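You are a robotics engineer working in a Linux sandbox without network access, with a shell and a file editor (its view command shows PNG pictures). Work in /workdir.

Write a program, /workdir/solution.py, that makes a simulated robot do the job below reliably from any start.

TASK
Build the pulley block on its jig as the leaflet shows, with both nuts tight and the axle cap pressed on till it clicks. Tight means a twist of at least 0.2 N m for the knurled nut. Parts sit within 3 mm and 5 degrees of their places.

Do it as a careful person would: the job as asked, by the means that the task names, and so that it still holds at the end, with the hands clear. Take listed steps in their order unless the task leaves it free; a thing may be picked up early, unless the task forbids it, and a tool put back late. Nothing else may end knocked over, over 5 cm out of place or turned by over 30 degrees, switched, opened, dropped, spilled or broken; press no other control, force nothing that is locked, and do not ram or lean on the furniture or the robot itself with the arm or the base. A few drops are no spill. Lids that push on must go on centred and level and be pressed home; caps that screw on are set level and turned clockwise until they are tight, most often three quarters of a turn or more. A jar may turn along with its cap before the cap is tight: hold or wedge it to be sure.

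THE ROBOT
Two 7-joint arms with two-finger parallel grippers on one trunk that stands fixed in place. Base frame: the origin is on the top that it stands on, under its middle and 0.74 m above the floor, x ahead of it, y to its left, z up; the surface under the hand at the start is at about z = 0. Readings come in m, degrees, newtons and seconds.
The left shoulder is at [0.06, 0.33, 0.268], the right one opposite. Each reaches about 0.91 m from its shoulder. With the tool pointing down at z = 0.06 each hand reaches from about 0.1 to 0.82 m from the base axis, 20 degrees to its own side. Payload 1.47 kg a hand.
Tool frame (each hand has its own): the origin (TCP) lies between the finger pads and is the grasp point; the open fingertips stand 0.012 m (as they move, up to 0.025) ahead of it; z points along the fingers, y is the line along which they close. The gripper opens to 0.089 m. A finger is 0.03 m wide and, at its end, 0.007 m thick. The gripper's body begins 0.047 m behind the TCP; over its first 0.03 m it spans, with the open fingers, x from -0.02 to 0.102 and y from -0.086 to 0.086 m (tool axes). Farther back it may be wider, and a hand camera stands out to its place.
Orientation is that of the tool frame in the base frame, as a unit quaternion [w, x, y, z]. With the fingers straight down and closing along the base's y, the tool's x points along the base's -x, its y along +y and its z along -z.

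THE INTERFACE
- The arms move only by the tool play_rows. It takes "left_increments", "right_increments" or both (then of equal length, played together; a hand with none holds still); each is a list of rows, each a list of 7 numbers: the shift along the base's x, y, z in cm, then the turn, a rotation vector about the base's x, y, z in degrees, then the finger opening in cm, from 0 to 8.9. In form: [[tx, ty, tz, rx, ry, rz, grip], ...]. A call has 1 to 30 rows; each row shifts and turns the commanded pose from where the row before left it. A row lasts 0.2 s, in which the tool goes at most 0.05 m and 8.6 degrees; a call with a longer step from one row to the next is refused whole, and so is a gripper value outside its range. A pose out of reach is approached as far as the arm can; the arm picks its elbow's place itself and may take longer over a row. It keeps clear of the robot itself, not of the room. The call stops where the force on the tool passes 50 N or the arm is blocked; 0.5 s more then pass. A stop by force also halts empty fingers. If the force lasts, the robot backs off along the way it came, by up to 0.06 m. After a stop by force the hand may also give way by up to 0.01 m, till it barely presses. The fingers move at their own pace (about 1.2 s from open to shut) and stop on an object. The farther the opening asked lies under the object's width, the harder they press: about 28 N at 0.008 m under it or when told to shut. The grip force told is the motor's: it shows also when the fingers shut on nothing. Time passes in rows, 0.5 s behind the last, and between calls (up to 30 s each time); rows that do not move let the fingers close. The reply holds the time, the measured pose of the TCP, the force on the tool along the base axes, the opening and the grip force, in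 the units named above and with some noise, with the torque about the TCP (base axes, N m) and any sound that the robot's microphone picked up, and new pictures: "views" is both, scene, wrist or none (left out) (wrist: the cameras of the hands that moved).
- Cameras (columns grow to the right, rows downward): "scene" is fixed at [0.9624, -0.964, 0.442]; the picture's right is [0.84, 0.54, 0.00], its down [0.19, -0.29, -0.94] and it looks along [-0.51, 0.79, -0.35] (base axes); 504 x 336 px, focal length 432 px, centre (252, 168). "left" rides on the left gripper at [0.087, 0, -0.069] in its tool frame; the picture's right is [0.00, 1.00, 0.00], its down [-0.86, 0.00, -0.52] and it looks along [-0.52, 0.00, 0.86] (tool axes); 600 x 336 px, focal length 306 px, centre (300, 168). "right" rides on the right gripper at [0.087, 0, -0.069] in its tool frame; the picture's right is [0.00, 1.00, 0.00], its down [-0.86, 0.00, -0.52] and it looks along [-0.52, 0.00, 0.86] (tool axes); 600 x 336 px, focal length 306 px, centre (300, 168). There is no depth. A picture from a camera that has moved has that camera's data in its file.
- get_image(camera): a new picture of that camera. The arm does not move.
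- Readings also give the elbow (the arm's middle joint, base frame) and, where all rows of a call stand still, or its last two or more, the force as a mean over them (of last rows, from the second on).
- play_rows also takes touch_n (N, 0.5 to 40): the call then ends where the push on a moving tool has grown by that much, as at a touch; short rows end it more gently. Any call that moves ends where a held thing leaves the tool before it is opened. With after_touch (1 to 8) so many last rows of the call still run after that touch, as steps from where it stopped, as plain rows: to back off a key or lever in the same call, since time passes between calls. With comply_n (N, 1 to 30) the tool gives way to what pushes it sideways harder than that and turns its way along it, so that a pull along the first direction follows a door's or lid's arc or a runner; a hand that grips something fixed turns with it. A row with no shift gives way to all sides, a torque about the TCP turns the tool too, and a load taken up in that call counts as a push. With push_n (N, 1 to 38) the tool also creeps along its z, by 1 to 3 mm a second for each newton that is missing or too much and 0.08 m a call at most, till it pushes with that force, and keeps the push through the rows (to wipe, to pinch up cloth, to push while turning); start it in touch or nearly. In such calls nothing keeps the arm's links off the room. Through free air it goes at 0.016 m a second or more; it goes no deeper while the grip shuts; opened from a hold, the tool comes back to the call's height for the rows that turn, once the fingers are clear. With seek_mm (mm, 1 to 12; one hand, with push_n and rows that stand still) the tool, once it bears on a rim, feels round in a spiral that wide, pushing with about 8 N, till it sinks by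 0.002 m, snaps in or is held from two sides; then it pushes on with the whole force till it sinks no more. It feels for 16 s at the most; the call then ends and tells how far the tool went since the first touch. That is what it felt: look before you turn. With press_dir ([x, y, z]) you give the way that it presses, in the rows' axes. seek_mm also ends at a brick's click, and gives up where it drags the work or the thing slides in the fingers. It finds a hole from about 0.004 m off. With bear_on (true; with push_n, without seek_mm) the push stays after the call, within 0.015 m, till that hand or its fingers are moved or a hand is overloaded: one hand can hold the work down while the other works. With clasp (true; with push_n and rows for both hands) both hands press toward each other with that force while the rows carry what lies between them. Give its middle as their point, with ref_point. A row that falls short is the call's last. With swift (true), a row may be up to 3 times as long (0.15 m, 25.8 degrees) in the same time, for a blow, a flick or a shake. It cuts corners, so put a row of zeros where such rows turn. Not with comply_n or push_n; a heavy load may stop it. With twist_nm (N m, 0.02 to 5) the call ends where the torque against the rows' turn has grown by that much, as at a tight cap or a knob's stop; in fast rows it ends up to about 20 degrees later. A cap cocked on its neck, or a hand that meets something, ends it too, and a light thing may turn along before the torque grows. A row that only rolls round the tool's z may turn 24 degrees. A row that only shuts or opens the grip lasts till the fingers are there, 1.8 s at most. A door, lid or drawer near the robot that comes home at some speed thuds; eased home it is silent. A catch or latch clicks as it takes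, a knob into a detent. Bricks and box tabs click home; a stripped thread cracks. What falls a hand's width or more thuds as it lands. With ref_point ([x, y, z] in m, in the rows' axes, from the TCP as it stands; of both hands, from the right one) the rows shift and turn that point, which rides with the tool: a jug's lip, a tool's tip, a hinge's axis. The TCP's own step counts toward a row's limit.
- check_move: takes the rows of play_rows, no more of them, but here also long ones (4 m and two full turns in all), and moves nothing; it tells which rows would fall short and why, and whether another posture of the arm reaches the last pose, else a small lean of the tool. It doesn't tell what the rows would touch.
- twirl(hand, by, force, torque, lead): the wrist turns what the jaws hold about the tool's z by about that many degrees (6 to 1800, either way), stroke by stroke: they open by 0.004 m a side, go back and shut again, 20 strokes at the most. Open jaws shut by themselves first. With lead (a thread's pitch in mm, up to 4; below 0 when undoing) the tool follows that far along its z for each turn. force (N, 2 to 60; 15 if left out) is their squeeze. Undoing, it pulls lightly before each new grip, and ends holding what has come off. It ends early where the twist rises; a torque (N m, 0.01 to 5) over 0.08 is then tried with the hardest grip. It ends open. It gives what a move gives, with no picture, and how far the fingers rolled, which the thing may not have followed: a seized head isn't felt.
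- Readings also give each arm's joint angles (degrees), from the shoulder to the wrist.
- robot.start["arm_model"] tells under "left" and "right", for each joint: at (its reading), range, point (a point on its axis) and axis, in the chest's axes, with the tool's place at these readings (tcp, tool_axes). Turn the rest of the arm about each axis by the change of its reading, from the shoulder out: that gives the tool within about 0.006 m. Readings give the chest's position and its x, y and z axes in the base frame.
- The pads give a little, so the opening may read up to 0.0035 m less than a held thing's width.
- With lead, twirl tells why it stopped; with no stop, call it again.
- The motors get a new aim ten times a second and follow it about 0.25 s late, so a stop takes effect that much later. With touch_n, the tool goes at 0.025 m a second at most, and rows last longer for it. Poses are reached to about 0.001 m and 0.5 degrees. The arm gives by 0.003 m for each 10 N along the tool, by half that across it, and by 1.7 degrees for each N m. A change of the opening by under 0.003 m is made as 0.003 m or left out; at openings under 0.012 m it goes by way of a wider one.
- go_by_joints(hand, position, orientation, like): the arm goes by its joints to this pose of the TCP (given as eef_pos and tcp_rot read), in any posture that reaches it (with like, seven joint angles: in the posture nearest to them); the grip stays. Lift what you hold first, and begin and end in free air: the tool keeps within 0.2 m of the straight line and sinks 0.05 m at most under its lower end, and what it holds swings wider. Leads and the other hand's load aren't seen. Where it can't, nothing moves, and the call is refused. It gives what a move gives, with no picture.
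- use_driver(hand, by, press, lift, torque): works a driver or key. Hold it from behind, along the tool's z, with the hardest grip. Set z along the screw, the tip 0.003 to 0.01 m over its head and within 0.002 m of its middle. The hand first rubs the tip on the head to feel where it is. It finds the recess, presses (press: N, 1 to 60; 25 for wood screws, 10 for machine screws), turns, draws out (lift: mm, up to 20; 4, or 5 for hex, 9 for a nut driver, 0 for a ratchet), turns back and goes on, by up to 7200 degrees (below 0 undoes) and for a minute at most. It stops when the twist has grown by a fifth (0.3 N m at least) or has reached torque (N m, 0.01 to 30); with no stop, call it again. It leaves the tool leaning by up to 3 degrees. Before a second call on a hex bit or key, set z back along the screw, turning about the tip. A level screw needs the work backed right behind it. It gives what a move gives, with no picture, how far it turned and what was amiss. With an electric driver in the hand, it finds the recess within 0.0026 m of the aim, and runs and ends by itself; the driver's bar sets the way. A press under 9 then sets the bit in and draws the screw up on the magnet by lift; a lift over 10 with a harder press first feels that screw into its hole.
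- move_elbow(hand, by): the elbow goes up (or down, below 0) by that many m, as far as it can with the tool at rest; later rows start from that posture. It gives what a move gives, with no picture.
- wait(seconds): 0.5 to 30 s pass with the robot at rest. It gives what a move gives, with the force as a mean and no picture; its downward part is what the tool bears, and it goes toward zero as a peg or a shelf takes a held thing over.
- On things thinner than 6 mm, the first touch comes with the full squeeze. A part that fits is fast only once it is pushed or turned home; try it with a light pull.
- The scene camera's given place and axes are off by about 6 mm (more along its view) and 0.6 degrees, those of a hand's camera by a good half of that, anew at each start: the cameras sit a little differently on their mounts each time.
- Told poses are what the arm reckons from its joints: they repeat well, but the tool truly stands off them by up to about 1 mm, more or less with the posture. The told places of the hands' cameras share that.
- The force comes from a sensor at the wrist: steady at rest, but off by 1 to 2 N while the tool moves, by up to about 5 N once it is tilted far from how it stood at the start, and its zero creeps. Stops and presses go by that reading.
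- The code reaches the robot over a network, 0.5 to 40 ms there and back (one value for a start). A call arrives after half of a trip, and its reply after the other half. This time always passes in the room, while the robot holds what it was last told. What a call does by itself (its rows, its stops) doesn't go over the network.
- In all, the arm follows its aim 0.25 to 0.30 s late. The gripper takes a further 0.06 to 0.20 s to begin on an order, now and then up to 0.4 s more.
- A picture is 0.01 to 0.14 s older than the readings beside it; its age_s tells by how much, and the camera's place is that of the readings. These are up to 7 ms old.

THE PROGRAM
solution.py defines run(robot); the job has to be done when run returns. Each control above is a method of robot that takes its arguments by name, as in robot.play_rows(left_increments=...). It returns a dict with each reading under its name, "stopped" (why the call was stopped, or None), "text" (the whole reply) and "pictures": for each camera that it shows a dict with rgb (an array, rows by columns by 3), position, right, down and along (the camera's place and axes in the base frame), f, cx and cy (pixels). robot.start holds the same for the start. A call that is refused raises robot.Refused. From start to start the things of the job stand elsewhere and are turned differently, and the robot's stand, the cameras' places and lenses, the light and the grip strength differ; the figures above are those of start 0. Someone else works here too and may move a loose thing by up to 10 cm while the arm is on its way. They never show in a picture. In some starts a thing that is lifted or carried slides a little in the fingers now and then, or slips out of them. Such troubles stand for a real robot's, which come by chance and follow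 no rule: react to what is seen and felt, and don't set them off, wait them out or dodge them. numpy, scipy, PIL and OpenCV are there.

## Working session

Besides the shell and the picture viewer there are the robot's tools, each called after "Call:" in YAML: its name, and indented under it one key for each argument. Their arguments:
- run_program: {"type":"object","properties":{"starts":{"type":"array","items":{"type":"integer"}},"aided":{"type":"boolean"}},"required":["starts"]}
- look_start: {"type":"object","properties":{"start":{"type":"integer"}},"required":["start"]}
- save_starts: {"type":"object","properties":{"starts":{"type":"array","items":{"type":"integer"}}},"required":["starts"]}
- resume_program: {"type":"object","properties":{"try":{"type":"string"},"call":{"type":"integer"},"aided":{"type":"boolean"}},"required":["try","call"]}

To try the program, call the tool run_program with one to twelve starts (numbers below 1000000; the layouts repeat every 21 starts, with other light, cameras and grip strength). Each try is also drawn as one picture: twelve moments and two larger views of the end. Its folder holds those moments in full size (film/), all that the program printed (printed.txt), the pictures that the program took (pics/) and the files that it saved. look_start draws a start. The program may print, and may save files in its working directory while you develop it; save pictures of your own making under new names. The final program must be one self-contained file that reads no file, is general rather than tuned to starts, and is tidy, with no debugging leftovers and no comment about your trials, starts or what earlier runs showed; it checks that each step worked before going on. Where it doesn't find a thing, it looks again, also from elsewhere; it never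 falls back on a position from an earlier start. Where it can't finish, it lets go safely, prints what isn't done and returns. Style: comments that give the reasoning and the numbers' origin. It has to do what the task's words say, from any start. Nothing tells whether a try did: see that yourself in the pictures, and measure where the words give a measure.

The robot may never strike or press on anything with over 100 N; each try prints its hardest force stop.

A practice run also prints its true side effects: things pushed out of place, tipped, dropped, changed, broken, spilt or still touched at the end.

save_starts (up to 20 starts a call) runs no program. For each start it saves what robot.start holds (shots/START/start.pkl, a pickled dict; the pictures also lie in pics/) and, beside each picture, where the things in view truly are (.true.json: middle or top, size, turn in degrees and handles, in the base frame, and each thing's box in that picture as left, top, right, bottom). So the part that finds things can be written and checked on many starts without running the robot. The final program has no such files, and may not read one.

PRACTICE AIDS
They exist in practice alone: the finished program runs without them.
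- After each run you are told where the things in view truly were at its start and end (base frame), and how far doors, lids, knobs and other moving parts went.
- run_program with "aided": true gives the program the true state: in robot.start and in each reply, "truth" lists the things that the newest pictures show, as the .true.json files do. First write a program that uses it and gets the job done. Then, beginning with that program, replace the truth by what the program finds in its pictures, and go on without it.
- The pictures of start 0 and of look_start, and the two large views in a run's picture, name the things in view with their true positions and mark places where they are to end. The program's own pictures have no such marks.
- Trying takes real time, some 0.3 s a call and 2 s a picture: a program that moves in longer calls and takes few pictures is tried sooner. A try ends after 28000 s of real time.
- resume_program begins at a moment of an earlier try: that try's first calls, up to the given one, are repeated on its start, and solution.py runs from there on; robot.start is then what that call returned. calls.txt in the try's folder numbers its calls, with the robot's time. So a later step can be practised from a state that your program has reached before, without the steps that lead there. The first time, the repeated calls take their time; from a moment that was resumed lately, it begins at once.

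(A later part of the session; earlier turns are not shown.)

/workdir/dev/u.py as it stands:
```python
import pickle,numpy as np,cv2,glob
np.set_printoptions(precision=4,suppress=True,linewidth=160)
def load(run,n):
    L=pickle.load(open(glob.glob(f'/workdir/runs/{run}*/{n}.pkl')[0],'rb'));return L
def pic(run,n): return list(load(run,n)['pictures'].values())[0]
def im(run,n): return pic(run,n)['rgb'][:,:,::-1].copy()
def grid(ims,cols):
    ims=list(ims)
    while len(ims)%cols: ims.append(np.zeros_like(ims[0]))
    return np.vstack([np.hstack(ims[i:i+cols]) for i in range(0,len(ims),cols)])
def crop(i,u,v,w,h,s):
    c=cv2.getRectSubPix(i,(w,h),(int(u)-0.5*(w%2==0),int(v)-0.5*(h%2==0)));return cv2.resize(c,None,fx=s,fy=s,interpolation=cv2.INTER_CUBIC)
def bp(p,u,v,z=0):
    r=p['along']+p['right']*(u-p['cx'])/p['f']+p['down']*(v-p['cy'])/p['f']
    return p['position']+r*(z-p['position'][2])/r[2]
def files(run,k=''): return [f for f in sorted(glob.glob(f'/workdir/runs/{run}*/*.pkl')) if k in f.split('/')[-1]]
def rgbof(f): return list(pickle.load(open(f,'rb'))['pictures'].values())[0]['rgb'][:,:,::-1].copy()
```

View /workdir/view/a.png

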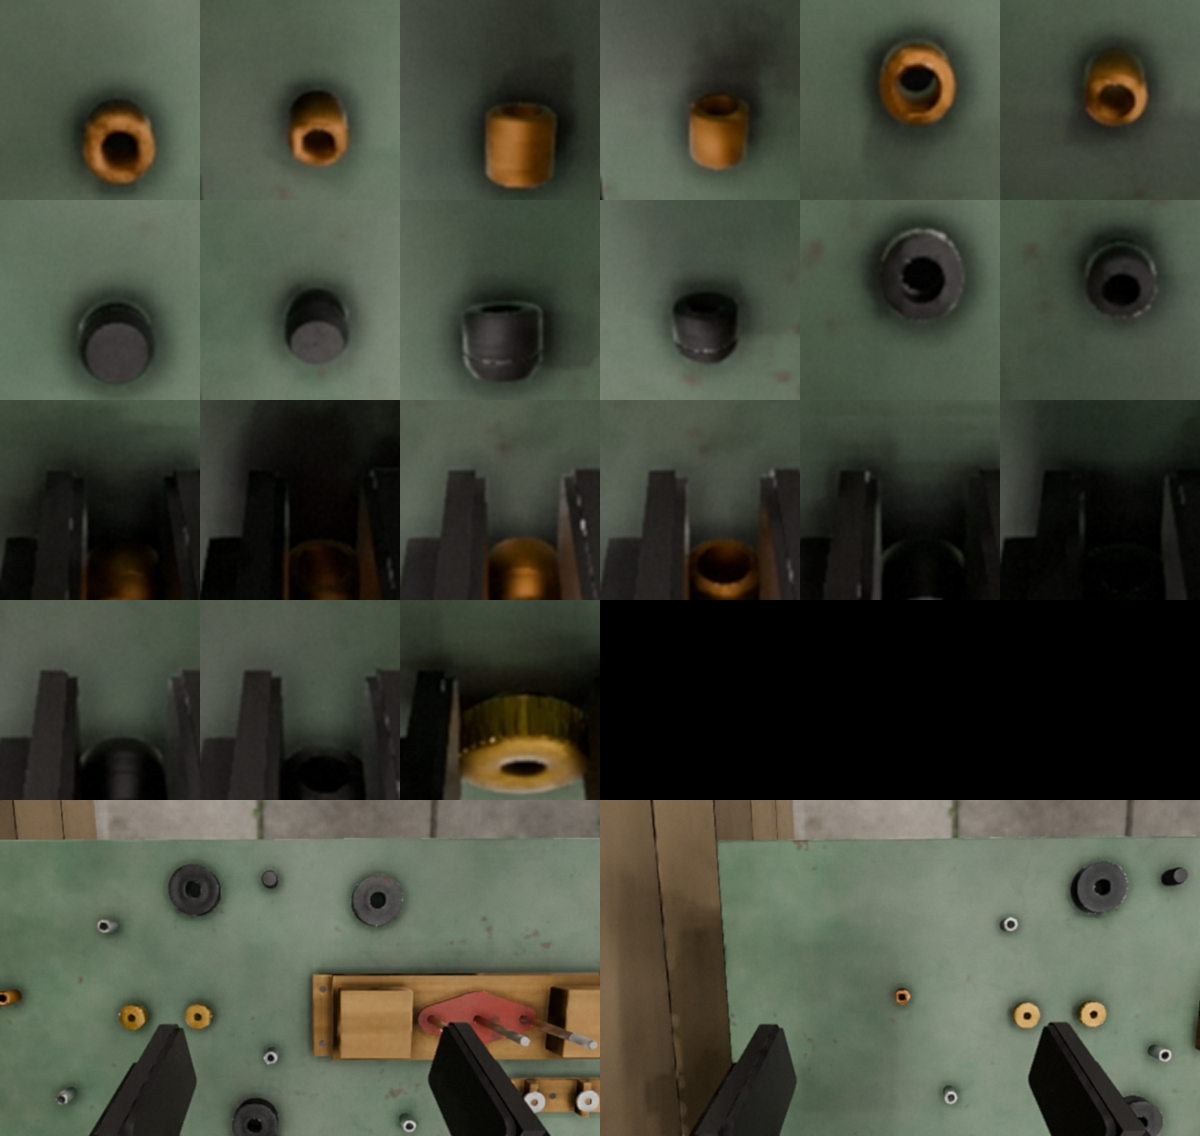

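Call:
run_program:
  starts: [22,28,32,35,40,30]
  aided: true

```text
start 22: the program ran to its end; ended at 193 s after 149 calls; force stops 0; side effects: none; picture: runs/015_start22/film.png
truly, at the start (base frame, m): iron sheave middle [0.489, 0.29, 0.007], turned 96.0 degrees; steel spacer middle [0.6, 0.407, 0.008], turned -81.0 degrees; divider plate middle [0.545, -0.207, 0.02], turned 86.0 degrees; bronze bush middle [0.361, 0.103, 0.008], turned -42.0 degrees; iron sheave middle [0.378, 0.193, 0.007], turned -106.0 degrees; load hook middle [0.499, -0.382, 0.008], turned 67.0 degrees; rope eye middle [0.592, -0.123, 0.008], turned 71.0 degrees; divider plate middle [0.445, -0.22, 0.02], turned 91.0 degrees; bronze bush middle [0.379, 0.431, 0.008], turned 23.0 degrees; iron sheave middle [0.461, 0.423, 0.007], turned -44.0 degrees; steel spacer middle [0.636, 0.365, 0.008], turned -162.0 degrees; steel spacer middle [0.526, 0.392, 0.008], turned -102.0 degrees; outer cheek middle [0.356, -0.22, 0.02], turned 90.0 degrees; flat washer middle [0.393, -0.068, 0.006], turned 90.0 degrees; flat washer middle [0.383, -0.025, 0.016], turned 90.0 degrees; knurled nut middle [0.612, 0.141, 0.007], turned -56.0 degrees
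truly, at the end (base frame, m): iron sheave middle [0.489, 0.29, 0.007], turned 96.0 degrees; steel spacer middle [0.601, 0.406, 0.008], turned -51.0 degrees; divider plate middle [0.545, -0.207, 0.02], turned 86.0 degrees; bronze bush middle [0.361, 0.103, 0.008], turned -42.0 degrees; iron sheave middle [0.378, 0.193, 0.007], turned -106.0 degrees; load hook middle [0.499, -0.382, 0.008], turned 67.0 degrees; rope eye middle [0.592, -0.123, 0.008], turned 71.0 degrees; divider plate middle [0.445, -0.22, 0.02], turned 91.0 degrees; iron sheave middle [0.461, 0.423, 0.007], turned -44.0 degrees; steel spacer middle [0.635, 0.365, 0.008], turned -143.0 degrees; steel spacer middle [0.598, 0.453, 0.008], turned -110.0 degrees; outer cheek middle [0.356, -0.22, 0.02], turned 90.0 degrees; flat washer middle [0.393, -0.068, 0.006], turned 90.0 degrees; flat washer middle [0.383, -0.025, 0.016], turned 90.0 degrees; knurled nut middle [0.612, 0.141, 0.007], turned -56.0 degrees; knurled nut middle [0.552, 0.327, 0.007], turned -59.0 degrees
jig [0.48 0.05 0.  ] ['bronze bush', 'divider plate', 'flat washer', 'iron sheave', 'knurled nut', 'load hook', 'outer cheek', 'rope eye', 'steel spacer']
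bush [0.379, 0.431] [0.382, 0.403, 0.008] 0
spacer [0.357, 0.394] [0.357, 0.395, 0.008] 0
spacer [0.6, 0.407] [0.601, 0.406, 0.008] 0
spacer [0.636, 0.365] [0.635, 0.365, 0.008] 0

start 28: the program ran to its end; ended at 177 s after 126 calls; force stops 0; side effects: none; picture: runs/015_start28/film.png
truly, at the start (base frame, m): bronze bush middle [0.59, 0.063, 0.008], turned -54.0 degrees; iron sheave middle [0.332, 0.271, 0.007], turned -29.0 degrees; steel spacer middle [0.442, 0.148, 0.008], turned 134.0 degrees; steel spacer middle [0.408, 0.119, 0.008], turned 125.0 degrees; divider plate middle [0.534, -0.32, 0.02], turned 88.0 degrees; bronze bush middle [0.351, 0.444, 0.008], turned 97.0 degrees; iron sheave middle [0.369, 0.049, 0.007], turned 0.0 degrees; load hook middle [0.392, -0.453, 0.008], turned 25.0 degrees; rope eye middle [0.227, -0.353, 0.008], turned -142.0 degrees; divider plate middle [0.445, -0.32, 0.02], turned 91.0 degrees; bronze bush middle [0.611, 0.324, 0.008], turned -110.0 degrees; iron sheave middle [0.44, 0.266, 0.007], turned -179.0 degrees; steel spacer middle [0.479, 0.18, 0.008], turned -137.0 degrees; steel spacer middle [0.2, 0.247, 0.008], turned 140.0 degrees; outer cheek middle [0.356, -0.32, 0.02], turned 90.0 degrees; flat washer middle [0.378, -0.171, 0.011], turned 88.0 degrees
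truly, at the end (base frame, m): bronze bush middle [0.59, 0.063, 0.008], turned -54.0 degrees; iron sheave middle [0.332, 0.271, 0.007], turned -29.0 degrees; steel spacer middle [0.442, 0.148, 0.008], turned 134.0 degrees; divider plate middle [0.534, -0.32, 0.02], turned 88.0 degrees; bronze bush middle [0.354, 0.418, 0.008], turned 110.0 degrees; iron sheave middle [0.369, 0.049, 0.007], turned 0.0 degrees; load hook middle [0.392, -0.453, 0.008], turned 25.0 degrees; rope eye middle [0.227, -0.353, 0.008], turned -142.0 degrees; divider plate middle [0.445, -0.32, 0.02], turned 91.0 degrees; bronze bush middle [0.604, 0.335, 0.007], turned -150.0 degrees; iron sheave middle [0.44, 0.266, 0.007], turned -179.0 degrees; steel spacer middle [0.479, 0.18, 0.008], turned -144.0 degrees; steel spacer middle [0.2, 0.247, 0.008], turned 140.0 degrees; outer cheek middle [0.356, -0.32, 0.02], turned 90.0 degrees; flat washer middle [0.378, -0.171, 0.011], turned 88.0 degrees; flat washer middle [0.383, -0.125, 0.016], turned 90.0 degrees
jig [ 0.48 -0.05  0.  ] ['bronze bush', 'divider plate', 'flat washer', 'iron sheave', 'load hook', 'outer cheek', 'rope eye', 'steel spacer']
bush [0.351, 0.444] [0.354, 0.418, 0.008] 0
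spacer [0.479, 0.18] [0.479, 0.18, 0.008] 0
bush [0.611, 0.324] [0.604, 0.335, 0.007] 90

start 32: the program ran to its end; ended at 150 s after 111 calls; force stops 0; side effects: none; picture: runs/015_start32/film.png
truly, at the start (base frame, m): bronze bush middle [0.262, 0.405, 0.008], turned -91.0 degrees; iron sheave middle [0.592, 0.238, 0.007], turned -152.0 degrees; steel spacer middle [0.381, 0.378, 0.008], turned -82.0 degrees; steel spacer middle [0.364, 0.104, 0.008], turned -125.0 degrees; divider plate middle [0.532, -0.252, 0.02], turned 88.0 degrees; bronze bush middle [0.322, 0.239, 0.008], turned 12.0 degrees; iron sheave middle [0.4, 0.194, 0.007], turned 20.0 degrees; load hook middle [0.53, -0.453, 0.008], turned -86.0 degrees; rope eye middle [0.447, -0.356, 0.008], turned 2.0 degrees; divider plate middle [0.454, -0.288, 0.02], turned 90.0 degrees; bronze bush middle [0.566, 0.024, 0.008], turned -107.0 degrees; iron sheave middle [0.508, 0.329, 0.007], turned 67.0 degrees; steel spacer middle [0.245, 0.253, 0.008], turned -107.0 degrees; steel spacer middle [0.636, 0.431, 0.008], turned 10.0 degrees; outer cheek middle [0.356, -0.27, 0.02], turned 90.0 degrees; flat washer middle [0.383, -0.135, 0.016], turned 90.0 degrees
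truly, at the end (base frame, m): bronze bush middle [0.262, 0.405, 0.008], turned -91.0 degrees; iron sheave middle [0.592, 0.238, 0.007], turned -152.0 degrees; steel spacer middle [0.385, 0.354, 0.008], turned -110.0 degrees; steel spacer middle [0.364, 0.104, 0.008], turned -125.0 degrees; divider plate middle [0.532, -0.252, 0.02], turned 88.0 degrees; iron sheave middle [0.4, 0.194, 0.007], turned 20.0 degrees; load hook middle [0.53, -0.453, 0.008], turned -86.0 degrees; rope eye middle [0.447, -0.356, 0.008], turned 2.0 degrees; divider plate middle [0.454, -0.288, 0.02], turned 90.0 degrees; bronze bush middle [0.566, 0.024, 0.008], turned -107.0 degrees; iron sheave middle [0.508, 0.329, 0.007], turned 67.0 degrees; steel spacer middle [0.245, 0.253, 0.008], turned -107.0 degrees; steel spacer middle [0.641, 0.414, 0.007], turned 17.0 degrees; outer cheek middle [0.356, -0.27, 0.02], turned 90.0 degrees; knurled nut middle [0.565, 0.074, 0.007], turned 164.0 degrees; knurled nut middle [0.33, -0.163, 0.007], turned -115.0 degrees
jig [0.48 0.   0.  ] ['bronze bush', 'divider plate', 'flat washer', 'iron sheave', 'knurled nut', 'load hook', 'outer cheek', 'rope eye', 'steel spacer']
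spacer [0.381, 0.378] [0.385, 0.354, 0.008] 0
spacer [0.636, 0.431] [0.641, 0.414, 0.007] 90

start 35: the program crashed; ended at 49 s after 30 calls; force stops 0; side effects: none; picture: runs/015_start35/film.png
truly, at the start (base frame, m): bronze bush middle [0.534, 0.415, 0.008], turned -126.0 degrees; iron sheave middle [0.358, 0.226, 0.007], turned 42.0 degrees; steel spacer middle [0.379, 0.135, 0.008], turned 165.0 degrees; steel spacer middle [0.395, 0.483, 0.008], turned 110.0 degrees; divider plate middle [0.534, -0.12, 0.02], turned 88.0 degrees; bronze bush middle [0.432, 0.56, 0.008], turned 61.0 degrees; iron sheave middle [0.383, 0.365, 0.007], turned -89.0 degrees; load hook middle [0.606, 0.045, 0.008], turned 0.0 degrees; rope eye middle [0.477, -0.229, 0.008], turned -30.0 degrees; divider plate middle [0.457, -0.106, 0.02], turned 89.0 degrees; bronze bush middle [0.359, 0.468, 0.008], turned -98.0 degrees; iron sheave middle [0.368, 0.583, 0.007], turned 26.0 degrees; steel spacer middle [0.555, 0.351, 0.008], turned -38.0 degrees; outer cheek middle [0.356, -0.12, 0.02], turned 90.0 degrees; flat washer middle [0.383, 0.015, 0.016], turned 90.0 degrees; flat washer middle [0.374, 0.054, 0.006], turned 90.0 degrees
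truly, at the end (base frame, m): bronze bush middle [0.534, 0.415, 0.008], turned -126.0 degrees; iron sheave middle [0.358, 0.226, 0.007], turned 42.0 degrees; steel spacer middle [0.379, 0.135, 0.008], turned 165.0 degrees; steel spacer middle [0.395, 0.483, 0.008], turned 110.0 degrees; divider plate middle [0.534, -0.12, 0.02], turned 88.0 degrees; iron sheave middle [0.383, 0.365, 0.007], turned -89.0 degrees; load hook middle [0.606, 0.045, 0.008], turned 0.0 degrees; rope eye middle [0.477, -0.229, 0.008], turned -30.0 degrees; divider plate middle [0.457, -0.106, 0.02], turned 89.0 degrees; bronze bush middle [0.359, 0.468, 0.008], turned -98.0 degrees; iron sheave middle [0.368, 0.583, 0.007], turned 26.0 degrees; steel spacer middle [0.262, 0.4, 0.008], turned 66.0 degrees; steel spacer middle [0.555, 0.351, 0.008], turned -38.0 degrees; outer cheek middle [0.356, -0.12, 0.02], turned 90.0 degrees; flat washer middle [0.383, 0.015, 0.016], turned 90.0 degrees; flat washer middle [0.374, 0.054, 0.006], turned 90.0 degrees
jig [0.48 0.15 0.  ] ['axle cap', 'bronze bush', 'divider plate', 'flat washer', 'iron sheave', 'knurled nut', 'load hook', 'outer cheek', 'rope eye', 'steel spacer']
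Traceback (most recent call last):
  File "solution.py", line 218, in run
    L,R,J=begin(robot);rng=np.random.default_rng(int(robot.start['left_eef_pos'][0]*1e4))
          ~~~~~^^^^^^^
  File "solution.py", line 206, in begin
    cal(L,J);park(L);cal(R,J)
                     ~~~^^^^^
  File "solution.py", line 200, in cal
    R=attitude(yaw);a.fly(Pose(J+Z*z-R@[*off,0],R));shot(a,'cal_'+a.side)
                    ~~~~~^^^^^^^^^^^^^^^^^^^^^^^^^^
  File "solution.py", line 158, in fly
    raise Trouble("a pose is out of reach")
<run_path>.Trouble: a pose is out of reach

start 40: the program ran to its end; ended at 179 s after 126 calls; force stops 0; side effects: none; picture: runs/015_start40/film.png
truly, at the start (base frame, m): bronze bush middle [0.574, 0.327, 0.008], turned 0.0 degrees; iron sheave middle [0.607, -0.03, 0.007], turned -71.0 degrees; steel spacer middle [0.401, 0.298, 0.008], turned 26.0 degrees; steel spacer middle [0.233, 0.223, 0.008], turned 51.0 degrees; divider plate middle [0.541, -0.237, 0.02], turned 86.0 degrees; bronze bush middle [0.565, 0.142, 0.008], turned 85.0 degrees; iron sheave middle [0.481, 0.353, 0.007], turned 52.0 degrees; load hook middle [0.465, -0.388, 0.008], turned -80.0 degrees; rope eye middle [0.224, -0.298, 0.008], turned 0.0 degrees; divider plate middle [0.455, -0.205, 0.02], turned 92.0 degrees; bronze bush middle [0.386, 0.536, 0.008], turned -77.0 degrees; iron sheave middle [0.519, 0.479, 0.007], turned 33.0 degrees; steel spacer middle [0.632, 0.084, 0.008], turned 54.0 degrees; steel spacer middle [0.323, 0.097, 0.008], turned 175.0 degrees; outer cheek middle [0.356, -0.22, 0.02], turned 90.0 degrees; flat washer middle [0.383, -0.085, 0.016], turned 90.0 degrees
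truly, at the end (base frame, m): bronze bush middle [0.574, 0.324, 0.008], turned 2.0 degrees; iron sheave middle [0.607, -0.03, 0.007], turned -71.0 degrees; steel spacer middle [0.401, 0.298, 0.008], turned -12.0 degrees; steel spacer middle [0.233, 0.223, 0.008], turned 51.0 degrees; divider plate middle [0.541, -0.237, 0.02], turned 86.0 degrees; bronze bush middle [0.565, 0.142, 0.008], turned 85.0 degrees; iron sheave middle [0.481, 0.353, 0.007], turned 52.0 degrees; load hook middle [0.465, -0.388, 0.008], turned -80.0 degrees; rope eye middle [0.224, -0.298, 0.008], turned 0.0 degrees; divider plate middle [0.455, -0.205, 0.02], turned 92.0 degrees; bronze bush middle [0.319, 0.603, 0.008], turned 131.0 degrees; iron sheave middle [0.519, 0.479, 0.007], turned 33.0 degrees; steel spacer middle [0.632, 0.084, 0.008], turned 54.0 degrees; steel spacer middle [0.323, 0.097, 0.008], turned 175.0 degrees; outer cheek middle [0.356, -0.22, 0.02], turned 90.0 degrees; knurled nut middle [0.613, 0.235, 0.007], turned -106.0 degrees
jig [0.48 0.05 0.  ] ['bronze bush', 'divider plate', 'flat washer', 'iron sheave', 'knurled nut', 'load hook', 'outer cheek', 'rope eye', 'steel spacer']
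bush [0.574, 0.327] [0.574, 0.324, 0.008] 0
spacer [0.401, 0.298] [0.401, 0.298, 0.008] 0
bush [0.386, 0.536] [0.319, 0.603, 0.008] 180

start 30: the program ran to its end; ended at 201 s after 149 calls; force stops 0; side effects: none; picture: runs/015_start30/film.png
truly, at the start (base frame, m): bronze bush middle [0.531, 0.442, 0.008], turned -64.0 degrees; iron sheave middle [0.4, 0.17, 0.007], turned 23.0 degrees; steel spacer middle [0.501, 0.256, 0.008], turned 80.0 degrees; steel spacer middle [0.568, 0.084, 0.008], turned -85.0 degrees; divider plate middle [0.534, -0.32, 0.02], turned 88.0 degrees; bronze bush middle [0.618, 0.195, 0.008], turned -134.0 degrees; iron sheave middle [0.249, 0.311, 0.007], turned -105.0 degrees; load hook middle [0.45, -0.586, 0.008], turned 64.0 degrees; rope eye middle [0.331, -0.086, 0.008], turned 88.0 degrees; divider plate middle [0.445, -0.32, 0.02], turned 91.0 degrees; bronze bush middle [0.354, 0.287, 0.008], turned -120.0 degrees; iron sheave middle [0.571, 0.375, 0.007], turned -8.0 degrees; steel spacer middle [0.586, 0.233, 0.008], turned 102.0 degrees; steel spacer middle [0.222, 0.389, 0.008], turned -129.0 degrees; outer cheek middle [0.356, -0.32, 0.02], turned 90.0 degrees; flat washer middle [0.385, -0.186, 0.016], turned 91.0 degrees
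truly, at the end (base frame, m): bronze bush middle [0.53, 0.45, 0.008], turned 68.0 degrees; iron sheave middle [0.4, 0.17, 0.007], turned 23.0 degrees; steel spacer middle [0.501, 0.257, 0.008], turned 38.0 degrees; steel spacer middle [0.568, 0.084, 0.008], turned -85.0 degrees; divider plate middle [0.534, -0.32, 0.02], turned 88.0 degrees; bronze bush middle [0.618, 0.195, 0.008], turned -131.0 degrees; iron sheave middle [0.249, 0.311, 0.007], turned -105.0 degrees; load hook middle [0.45, -0.586, 0.008], turned 64.0 degrees; divider plate middle [0.445, -0.32, 0.02], turned 91.0 degrees; bronze bush middle [0.354, 0.287, 0.008], turned -120.0 degrees; iron sheave middle [0.571, 0.375, 0.007], turned -8.0 degrees; steel spacer middle [0.542, 0.232, 0.008], turned -36.0 degrees; steel spacer middle [0.222, 0.389, 0.008], turned -129.0 degrees; outer cheek middle [0.356, -0.32, 0.02], turned 90.0 degrees; knurled nut middle [0.632, -0.149, 0.007], turned -107.0 degrees; knurled nut middle [0.571, -0.132, 0.007], turned -112.0 degrees
jig [ 0.48 -0.05  0.  ] ['bronze bush', 'divider plate', 'flat washer', 'iron sheave', 'load hook', 'outer cheek', 'rope eye', 'steel spacer']
bush [0.531, 0.442] [0.53, 0.45, 0.008] 180
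spacer [0.501, 0.256] [0.501, 0.257, 0.008] 0
spacer [0.586, 0.233] [0.542, 0.232, 0.008] 180
bush [0.618, 0.195] [0.618, 0.195, 0.008] 0
```

```bash
cd /workdir/dev; python - <<'E'
from u import *
o=[]
for s in(22,28,32,35,40,30):
    f=files(f'015_start{s}','survey');o+=[rgbof(f[i]) for i in(1,6,7)]
cv2.imwrite('../view/a.png',grid(o,3))
E
```

```text
(no output)
```

View /workdir/view/a.png

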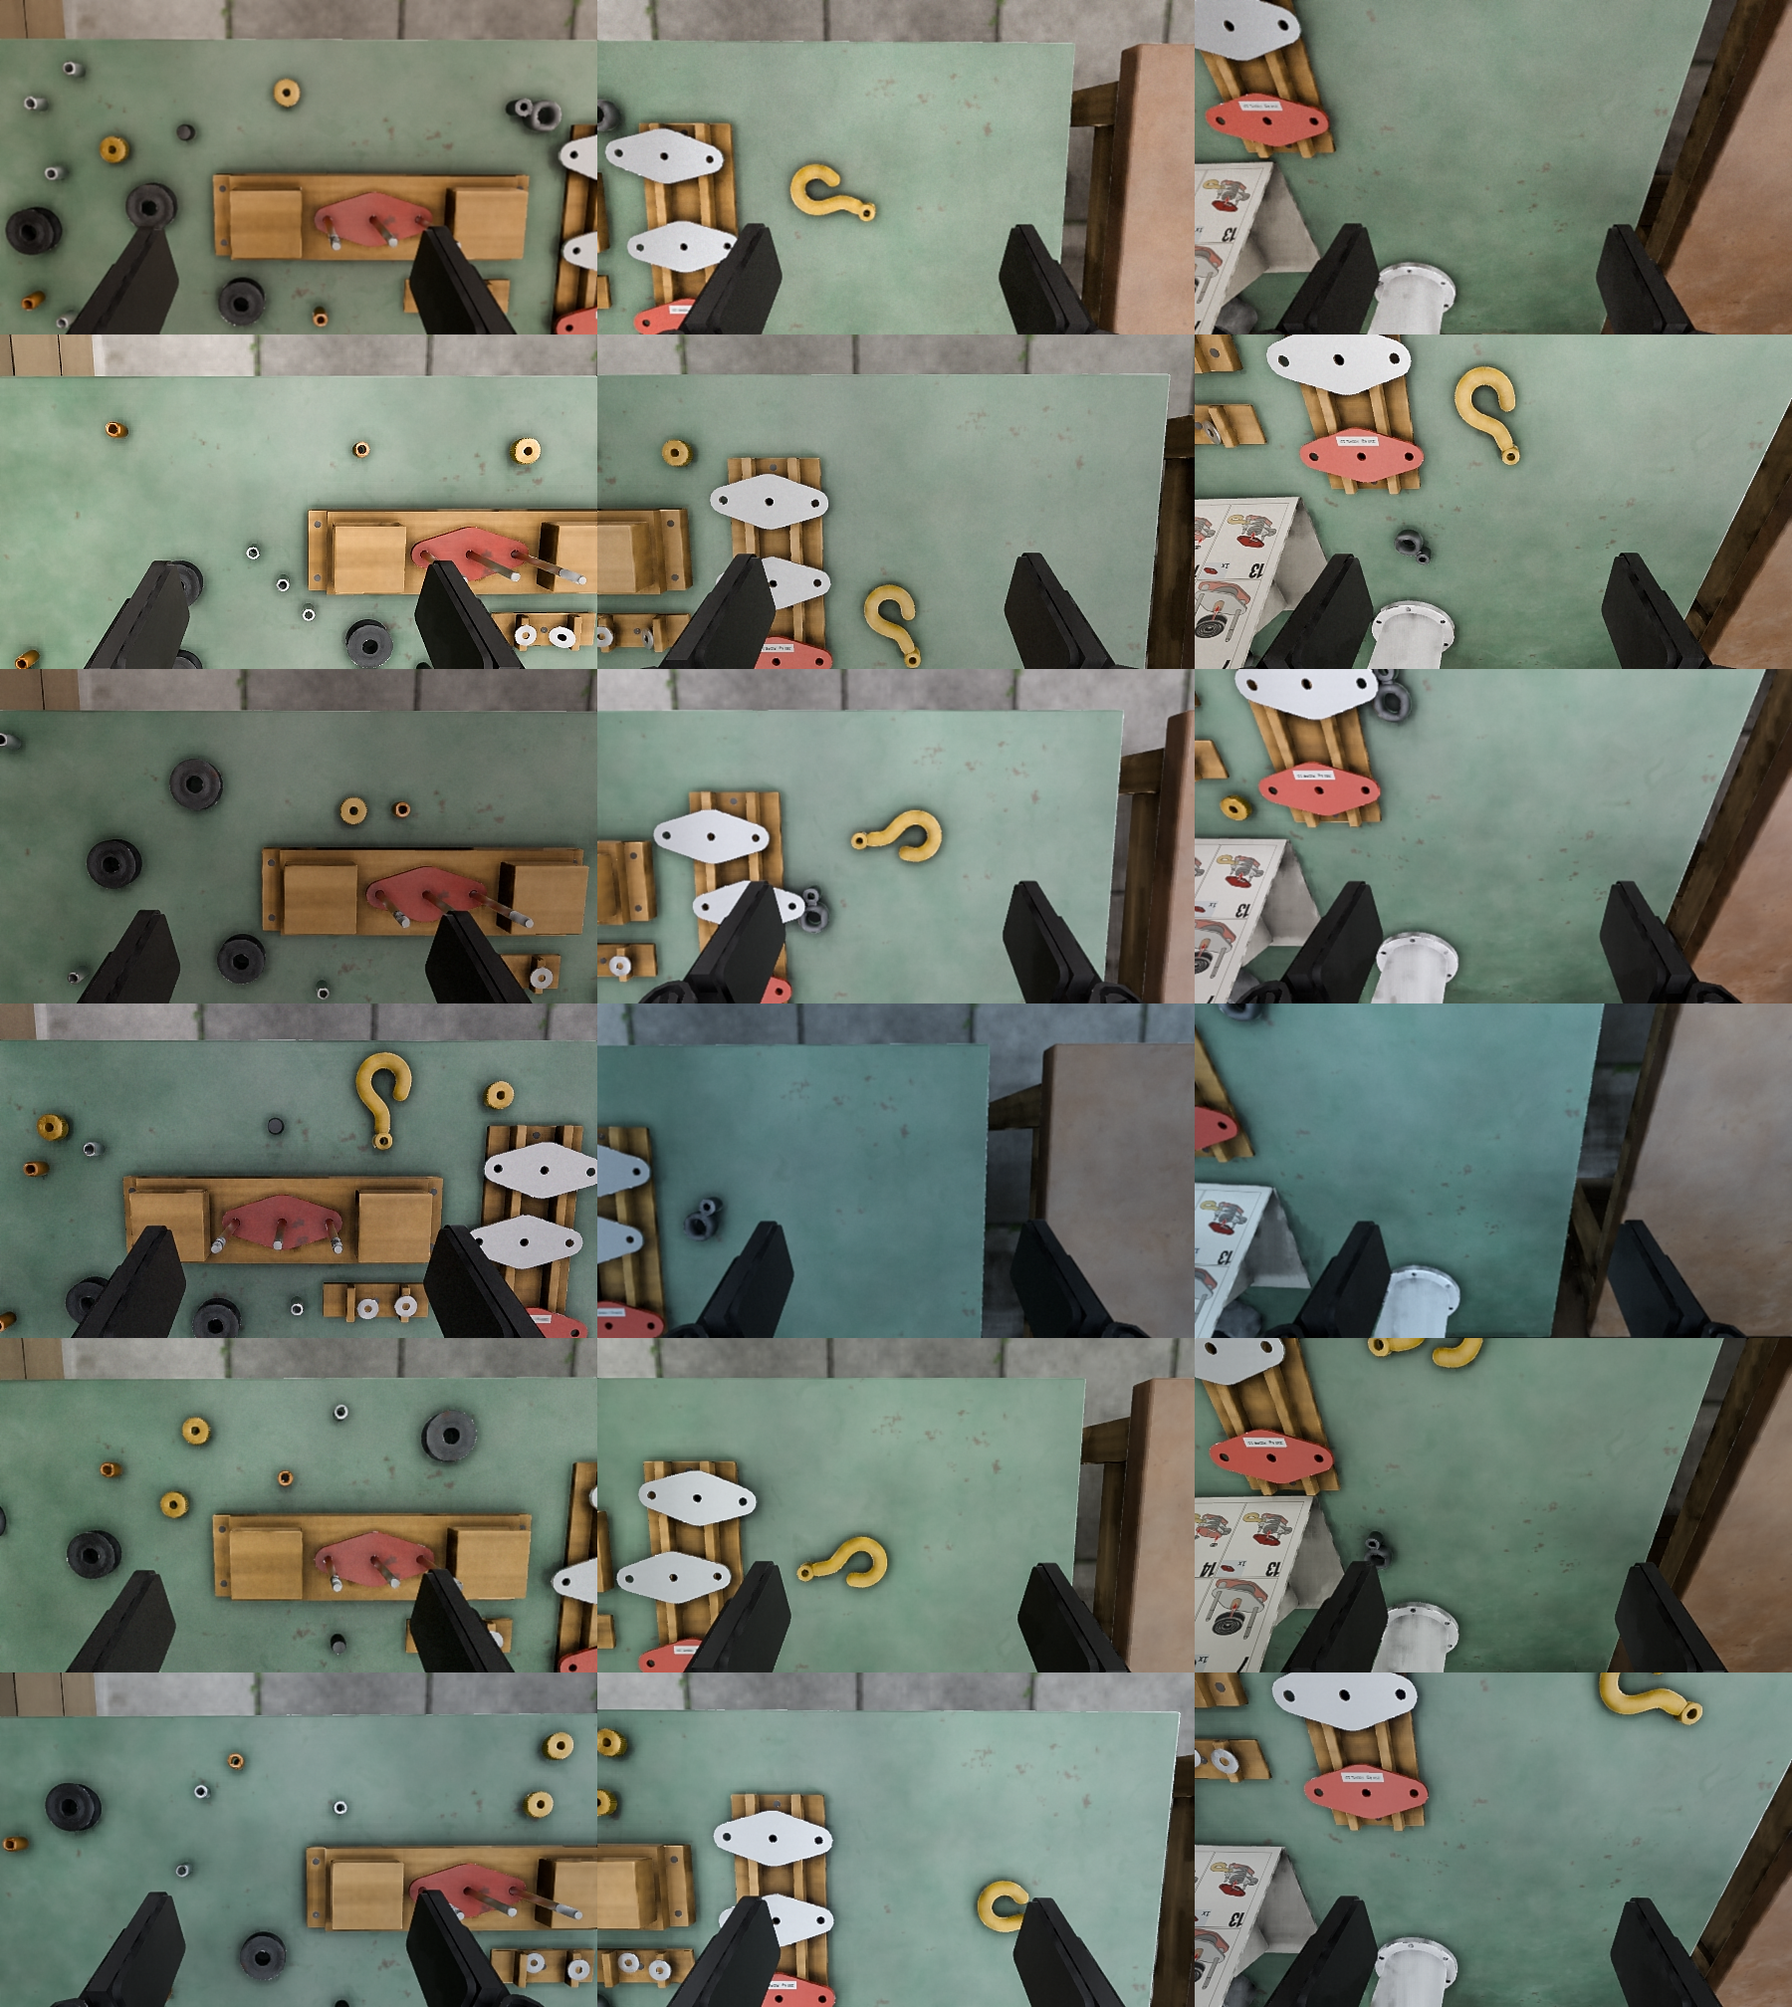

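```bash
cd /workdir/dev; python - <<'E'
from u import *
def lr(c): c=np.array(c,float);return np.log([c[0]/c[1],c[2]/c[1]])
for run in ['015_start35','015_start22','015_start28','015_start32','015_start40','015_start30','014','009']:
  A={'left':[],'right':[]}
  for f in files(run):
    L=pickle.load(open(f,'rb'));h,p=list(L['pictures'].items())[0];I=cv2.blur(p['rgb'],(3,3)).astype(float)
    w=L[h+'_grip_width'];du=int((w/2+.002)*306/.1)
    fg=np.vstack([I[270:330,300+s*du-8:300+s*du+8].reshape(-1,3) for s in(-1,1)]);fg=fg[fg.max(1)<60].mean(0)
    P=I.reshape(-1,3)+1;gr=np.log(P[:,1])-.6*np.log(P[:,0])-.4*np.log(P[:,2]);m=(gr>.08)&(P[:,1]>40);tb=np.median(P[m],0)
    wm=(abs(gr)<.04)&(P.min(1)>1.15*tb[1]);wh=np.median(P[wm],0) if wm.sum()>800 else [np.nan]*3
    A[h].append([L['time_s'],fg[1],*lr(fg),tb[1],*lr(tb),m.mean(),*lr(wh)])
  for h in A:
    a=np.array(A[h]);print(run,h,len(a),np.nanmean(a,0)[1:].round(2),np.nanstd(a,0)[1:].round(2))
    if run[-2:]=='35':print(a.round(2))
E
```

```text
015_start35 left 9 [ 21.07   0.01  -0.05 105.    -0.2   -0.1    0.5    0.03  -0.01] [3.45 0.05 0.02 4.62 0.02 0.01 0.12 0.01 0.02]
[[  8.    25.39   0.03  -0.01 101.    -0.21  -0.09   0.44   0.04  -0.02]
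 [ 10.3   22.77   0.03  -0.06 114.    -0.2   -0.1    0.54   0.01   0.03]
 [ 13.3   19.04  -0.08  -0.06 111.    -0.2   -0.08   0.71   0.02   0.  ]
 [ 15.7   22.54  -0.04  -0.03 100.    -0.22  -0.11   0.72   0.04  -0.02]
 [ 30.9   21.84   0.07  -0.07 106.    -0.16  -0.09   0.4    0.04  -0.01]
 [ 33.1   15.59   0.06  -0.08 101.    -0.17  -0.08   0.36   0.03   0.  ]
 [ 36.5   26.49   0.01  -0.02 105.    -0.19  -0.09   0.42   0.04  -0.02]
 [ 40.    17.82   0.02  -0.07 101.    -0.21  -0.1    0.48   0.03   0.  ]
 [ 42.    18.14  -0.03  -0.07 106.    -0.21  -0.12   0.44   0.04  -0.02]]
015_start35 right 5 [ 21.84  -0.22   0.08 116.8   -0.32  -0.01   0.54  -0.11   0.07] [2.91 0.06 0.03 8.13 0.02 0.01 0.07 0.01 0.02]
[[ 18.8   21.45  -0.22   0.1  104.    -0.34  -0.02   0.56  -0.1    0.06]
 [ 21.1   23.69  -0.15   0.08 125.    -0.32   0.     0.65  -0.12   0.1 ]
 [ 24.2   18.19  -0.32   0.09 116.    -0.33   0.01   0.49    nan    nan]
 [ 26.6   26.34  -0.22   0.12 126.    -0.35  -0.01   0.5   -0.11   0.08]
 [ 49.4   19.55  -0.17   0.02 113.    -0.28  -0.03   0.48  -0.1    0.06]]
015_start22 left 37 [ 23.46   0.08  -0.23 107.89  -0.11  -0.22   0.74   0.06  -0.07] [4.39 0.05 0.06 6.83 0.01 0.01 0.15 0.01 0.01]
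015_start22 right 21 [ 27.55   0.07  -0.18 136.71  -0.13  -0.16   0.51   0.02  -0.02] [ 5.11  0.04  0.06 11.85  0.01  0.02  0.13  0.02  0.03]
015_start28 left 30 [ 34.53  -0.01  -0.16 159.23  -0.14  -0.16   0.7    0.03  -0.04] [4.45 0.05 0.04 9.59 0.02 0.02 0.16 0.   0.01]
015_start28 right 19 [ 27.15   0.02  -0.2  133.58  -0.13  -0.13   0.5    0.02  -0.02] [ 4.45  0.07  0.06 11.57  0.02  0.02  0.1   0.01  0.02]
015_start32 left 23 [ 21.36   0.02  -0.16 101.04  -0.15  -0.16   0.67   0.06  -0.05] [3.89 0.07 0.04 6.76 0.01 0.01 0.18 0.   0.01]
015_start32 right 21 [ 28.04   0.02  -0.08 148.52  -0.16  -0.1    0.51   0.01   0.01] [ 5.04  0.05  0.04 13.12  0.02  0.01  0.1   0.01  0.02]
015_start40 left 30 [ 25.35  -0.09  -0.14 113.17  -0.22  -0.17   0.76   0.01  -0.04] [3.72 0.06 0.04 7.24 0.02 0.01 0.15 0.   0.  ]
015_start40 right 19 [ 23.56  -0.04  -0.16 120.47  -0.19  -0.16   0.54  -0.01  -0.03] [ 4.78  0.06  0.05 11.54  0.02  0.03  0.12  0.01  0.02]
015_start30 left 37 [ 24.64  -0.11  -0.02 125.92  -0.23  -0.09   0.73  -0.01  -0.  ] [3.33 0.04 0.04 7.76 0.01 0.01 0.14 0.   0.01]
015_start30 right 21 [ 30.76  -0.08  -0.06 131.19  -0.21  -0.08   0.53  -0.01   0.01] [ 6.09  0.06  0.04 11.77  0.02  0.01  0.13  0.02  0.02]
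014 left 42 [ 19.4    0.03  -0.23 108.98  -0.14  -0.2    0.72   0.05  -0.07] [ 5.55  0.06  0.08 11.74  0.02  0.02  0.13  0.01  0.01]
014 right 9 [ 25.46   0.1   -0.23 125.56  -0.11  -0.18   0.49   0.05  -0.06] [ 4.18  0.03  0.05 10.09  0.02  0.02  0.08  0.02  0.02]
009 left 9 [ 30.49   0.01  -0.11 126.89  -0.2   -0.14   0.48  -0.    -0.02] [5.6  0.03 0.04 7.36 0.02 0.01 0.1  0.   0.  ]
009 right 11 [ 27.59   0.03  -0.13 121.    -0.18  -0.15   0.46   0.01  -0.04] [6.45 0.02 0.06 7.43 0.01 0.01 0.07 0.   0.01]
```

```bash
cd /workdir/dev; python - <<'E'
from u import *
from scipy.spatial.transform import Rotation as Rot
for run in ['015_start35','015_start22','015_start28','009']:
  A={'left':[],'right':[]}
  for f in files(run):
    L=pickle.load(open(f,'rb'));h,p=list(L['pictures'].items())[0];q=L[h+'_tcp_rot'];R=Rot.from_quat([*q[1:],q[0]]).as_matrix()
    A[h].append([*(p['position']-L[h+'_eef_pos'])@R*1000,*(p['along']@R),*(p['right']@R),p['f']])
  for h in A:print(run,h,np.mean(A[h],0),np.std(A[h],0)[:3].round(2))
print({k:v for k,v in p.items() if k!='rgb'})
E
```

```text
015_start35 left [ 86.4512   0.3644 -69.413   -0.5172  -0.001    0.8559  -0.0021   1.      -0.0001 305.5   ] [0.5  0.42 0.14]
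015_start35 right [ 86.2056  -0.1151 -68.9249  -0.5172  -0.0005   0.8559  -0.0018   1.      -0.0005 305.5   ] [0.35 0.11 0.14]
015_start22 left [ 86.0819  -0.2166 -69.3687  -0.516    0.0005   0.8566  -0.0008   1.      -0.001  305.5   ] [0.24 0.29 0.18]
015_start22 right [ 86.6531  -0.1207 -68.8601  -0.5168   0.0005   0.8561  -0.0007   1.      -0.0009 305.5   ] [0.38 0.28 0.15]
015_start28 left [ 86.194    0.0983 -69.4004  -0.5166   0.0001   0.8562  -0.0001   1.      -0.0002 305.5   ] [0.24 0.32 0.16]
015_start28 right [ 86.5157  -0.1267 -68.8493  -0.5169   0.0003   0.8561   0.0003   1.      -0.0001 305.5   ] [0.28 0.31 0.13]
009 left [ 86.6625  -0.5603 -69.3645  -0.5167  -0.0007   0.8562   0.0002   1.       0.001  305.5   ] [0.6  0.5  0.16]
009 right [ 87.0167  -0.1863 -68.7482  -0.5173  -0.0011   0.8558  -0.0001   1.       0.0012 305.5   ] [0.32 0.3  0.18]
{'position': array([ 0.4687, -0.0682,  0.1686]), 'right': array([ 0.0001, -1.    , -0.0034]), 'down': array([-0.8558, -0.0018,  0.5173]), 'along': array([-0.5173,  0.0029, -0.8558]), 'f': 305.5, 'cx': 300.0, 'cy': 168.0, 'age_s': 0.024}
```

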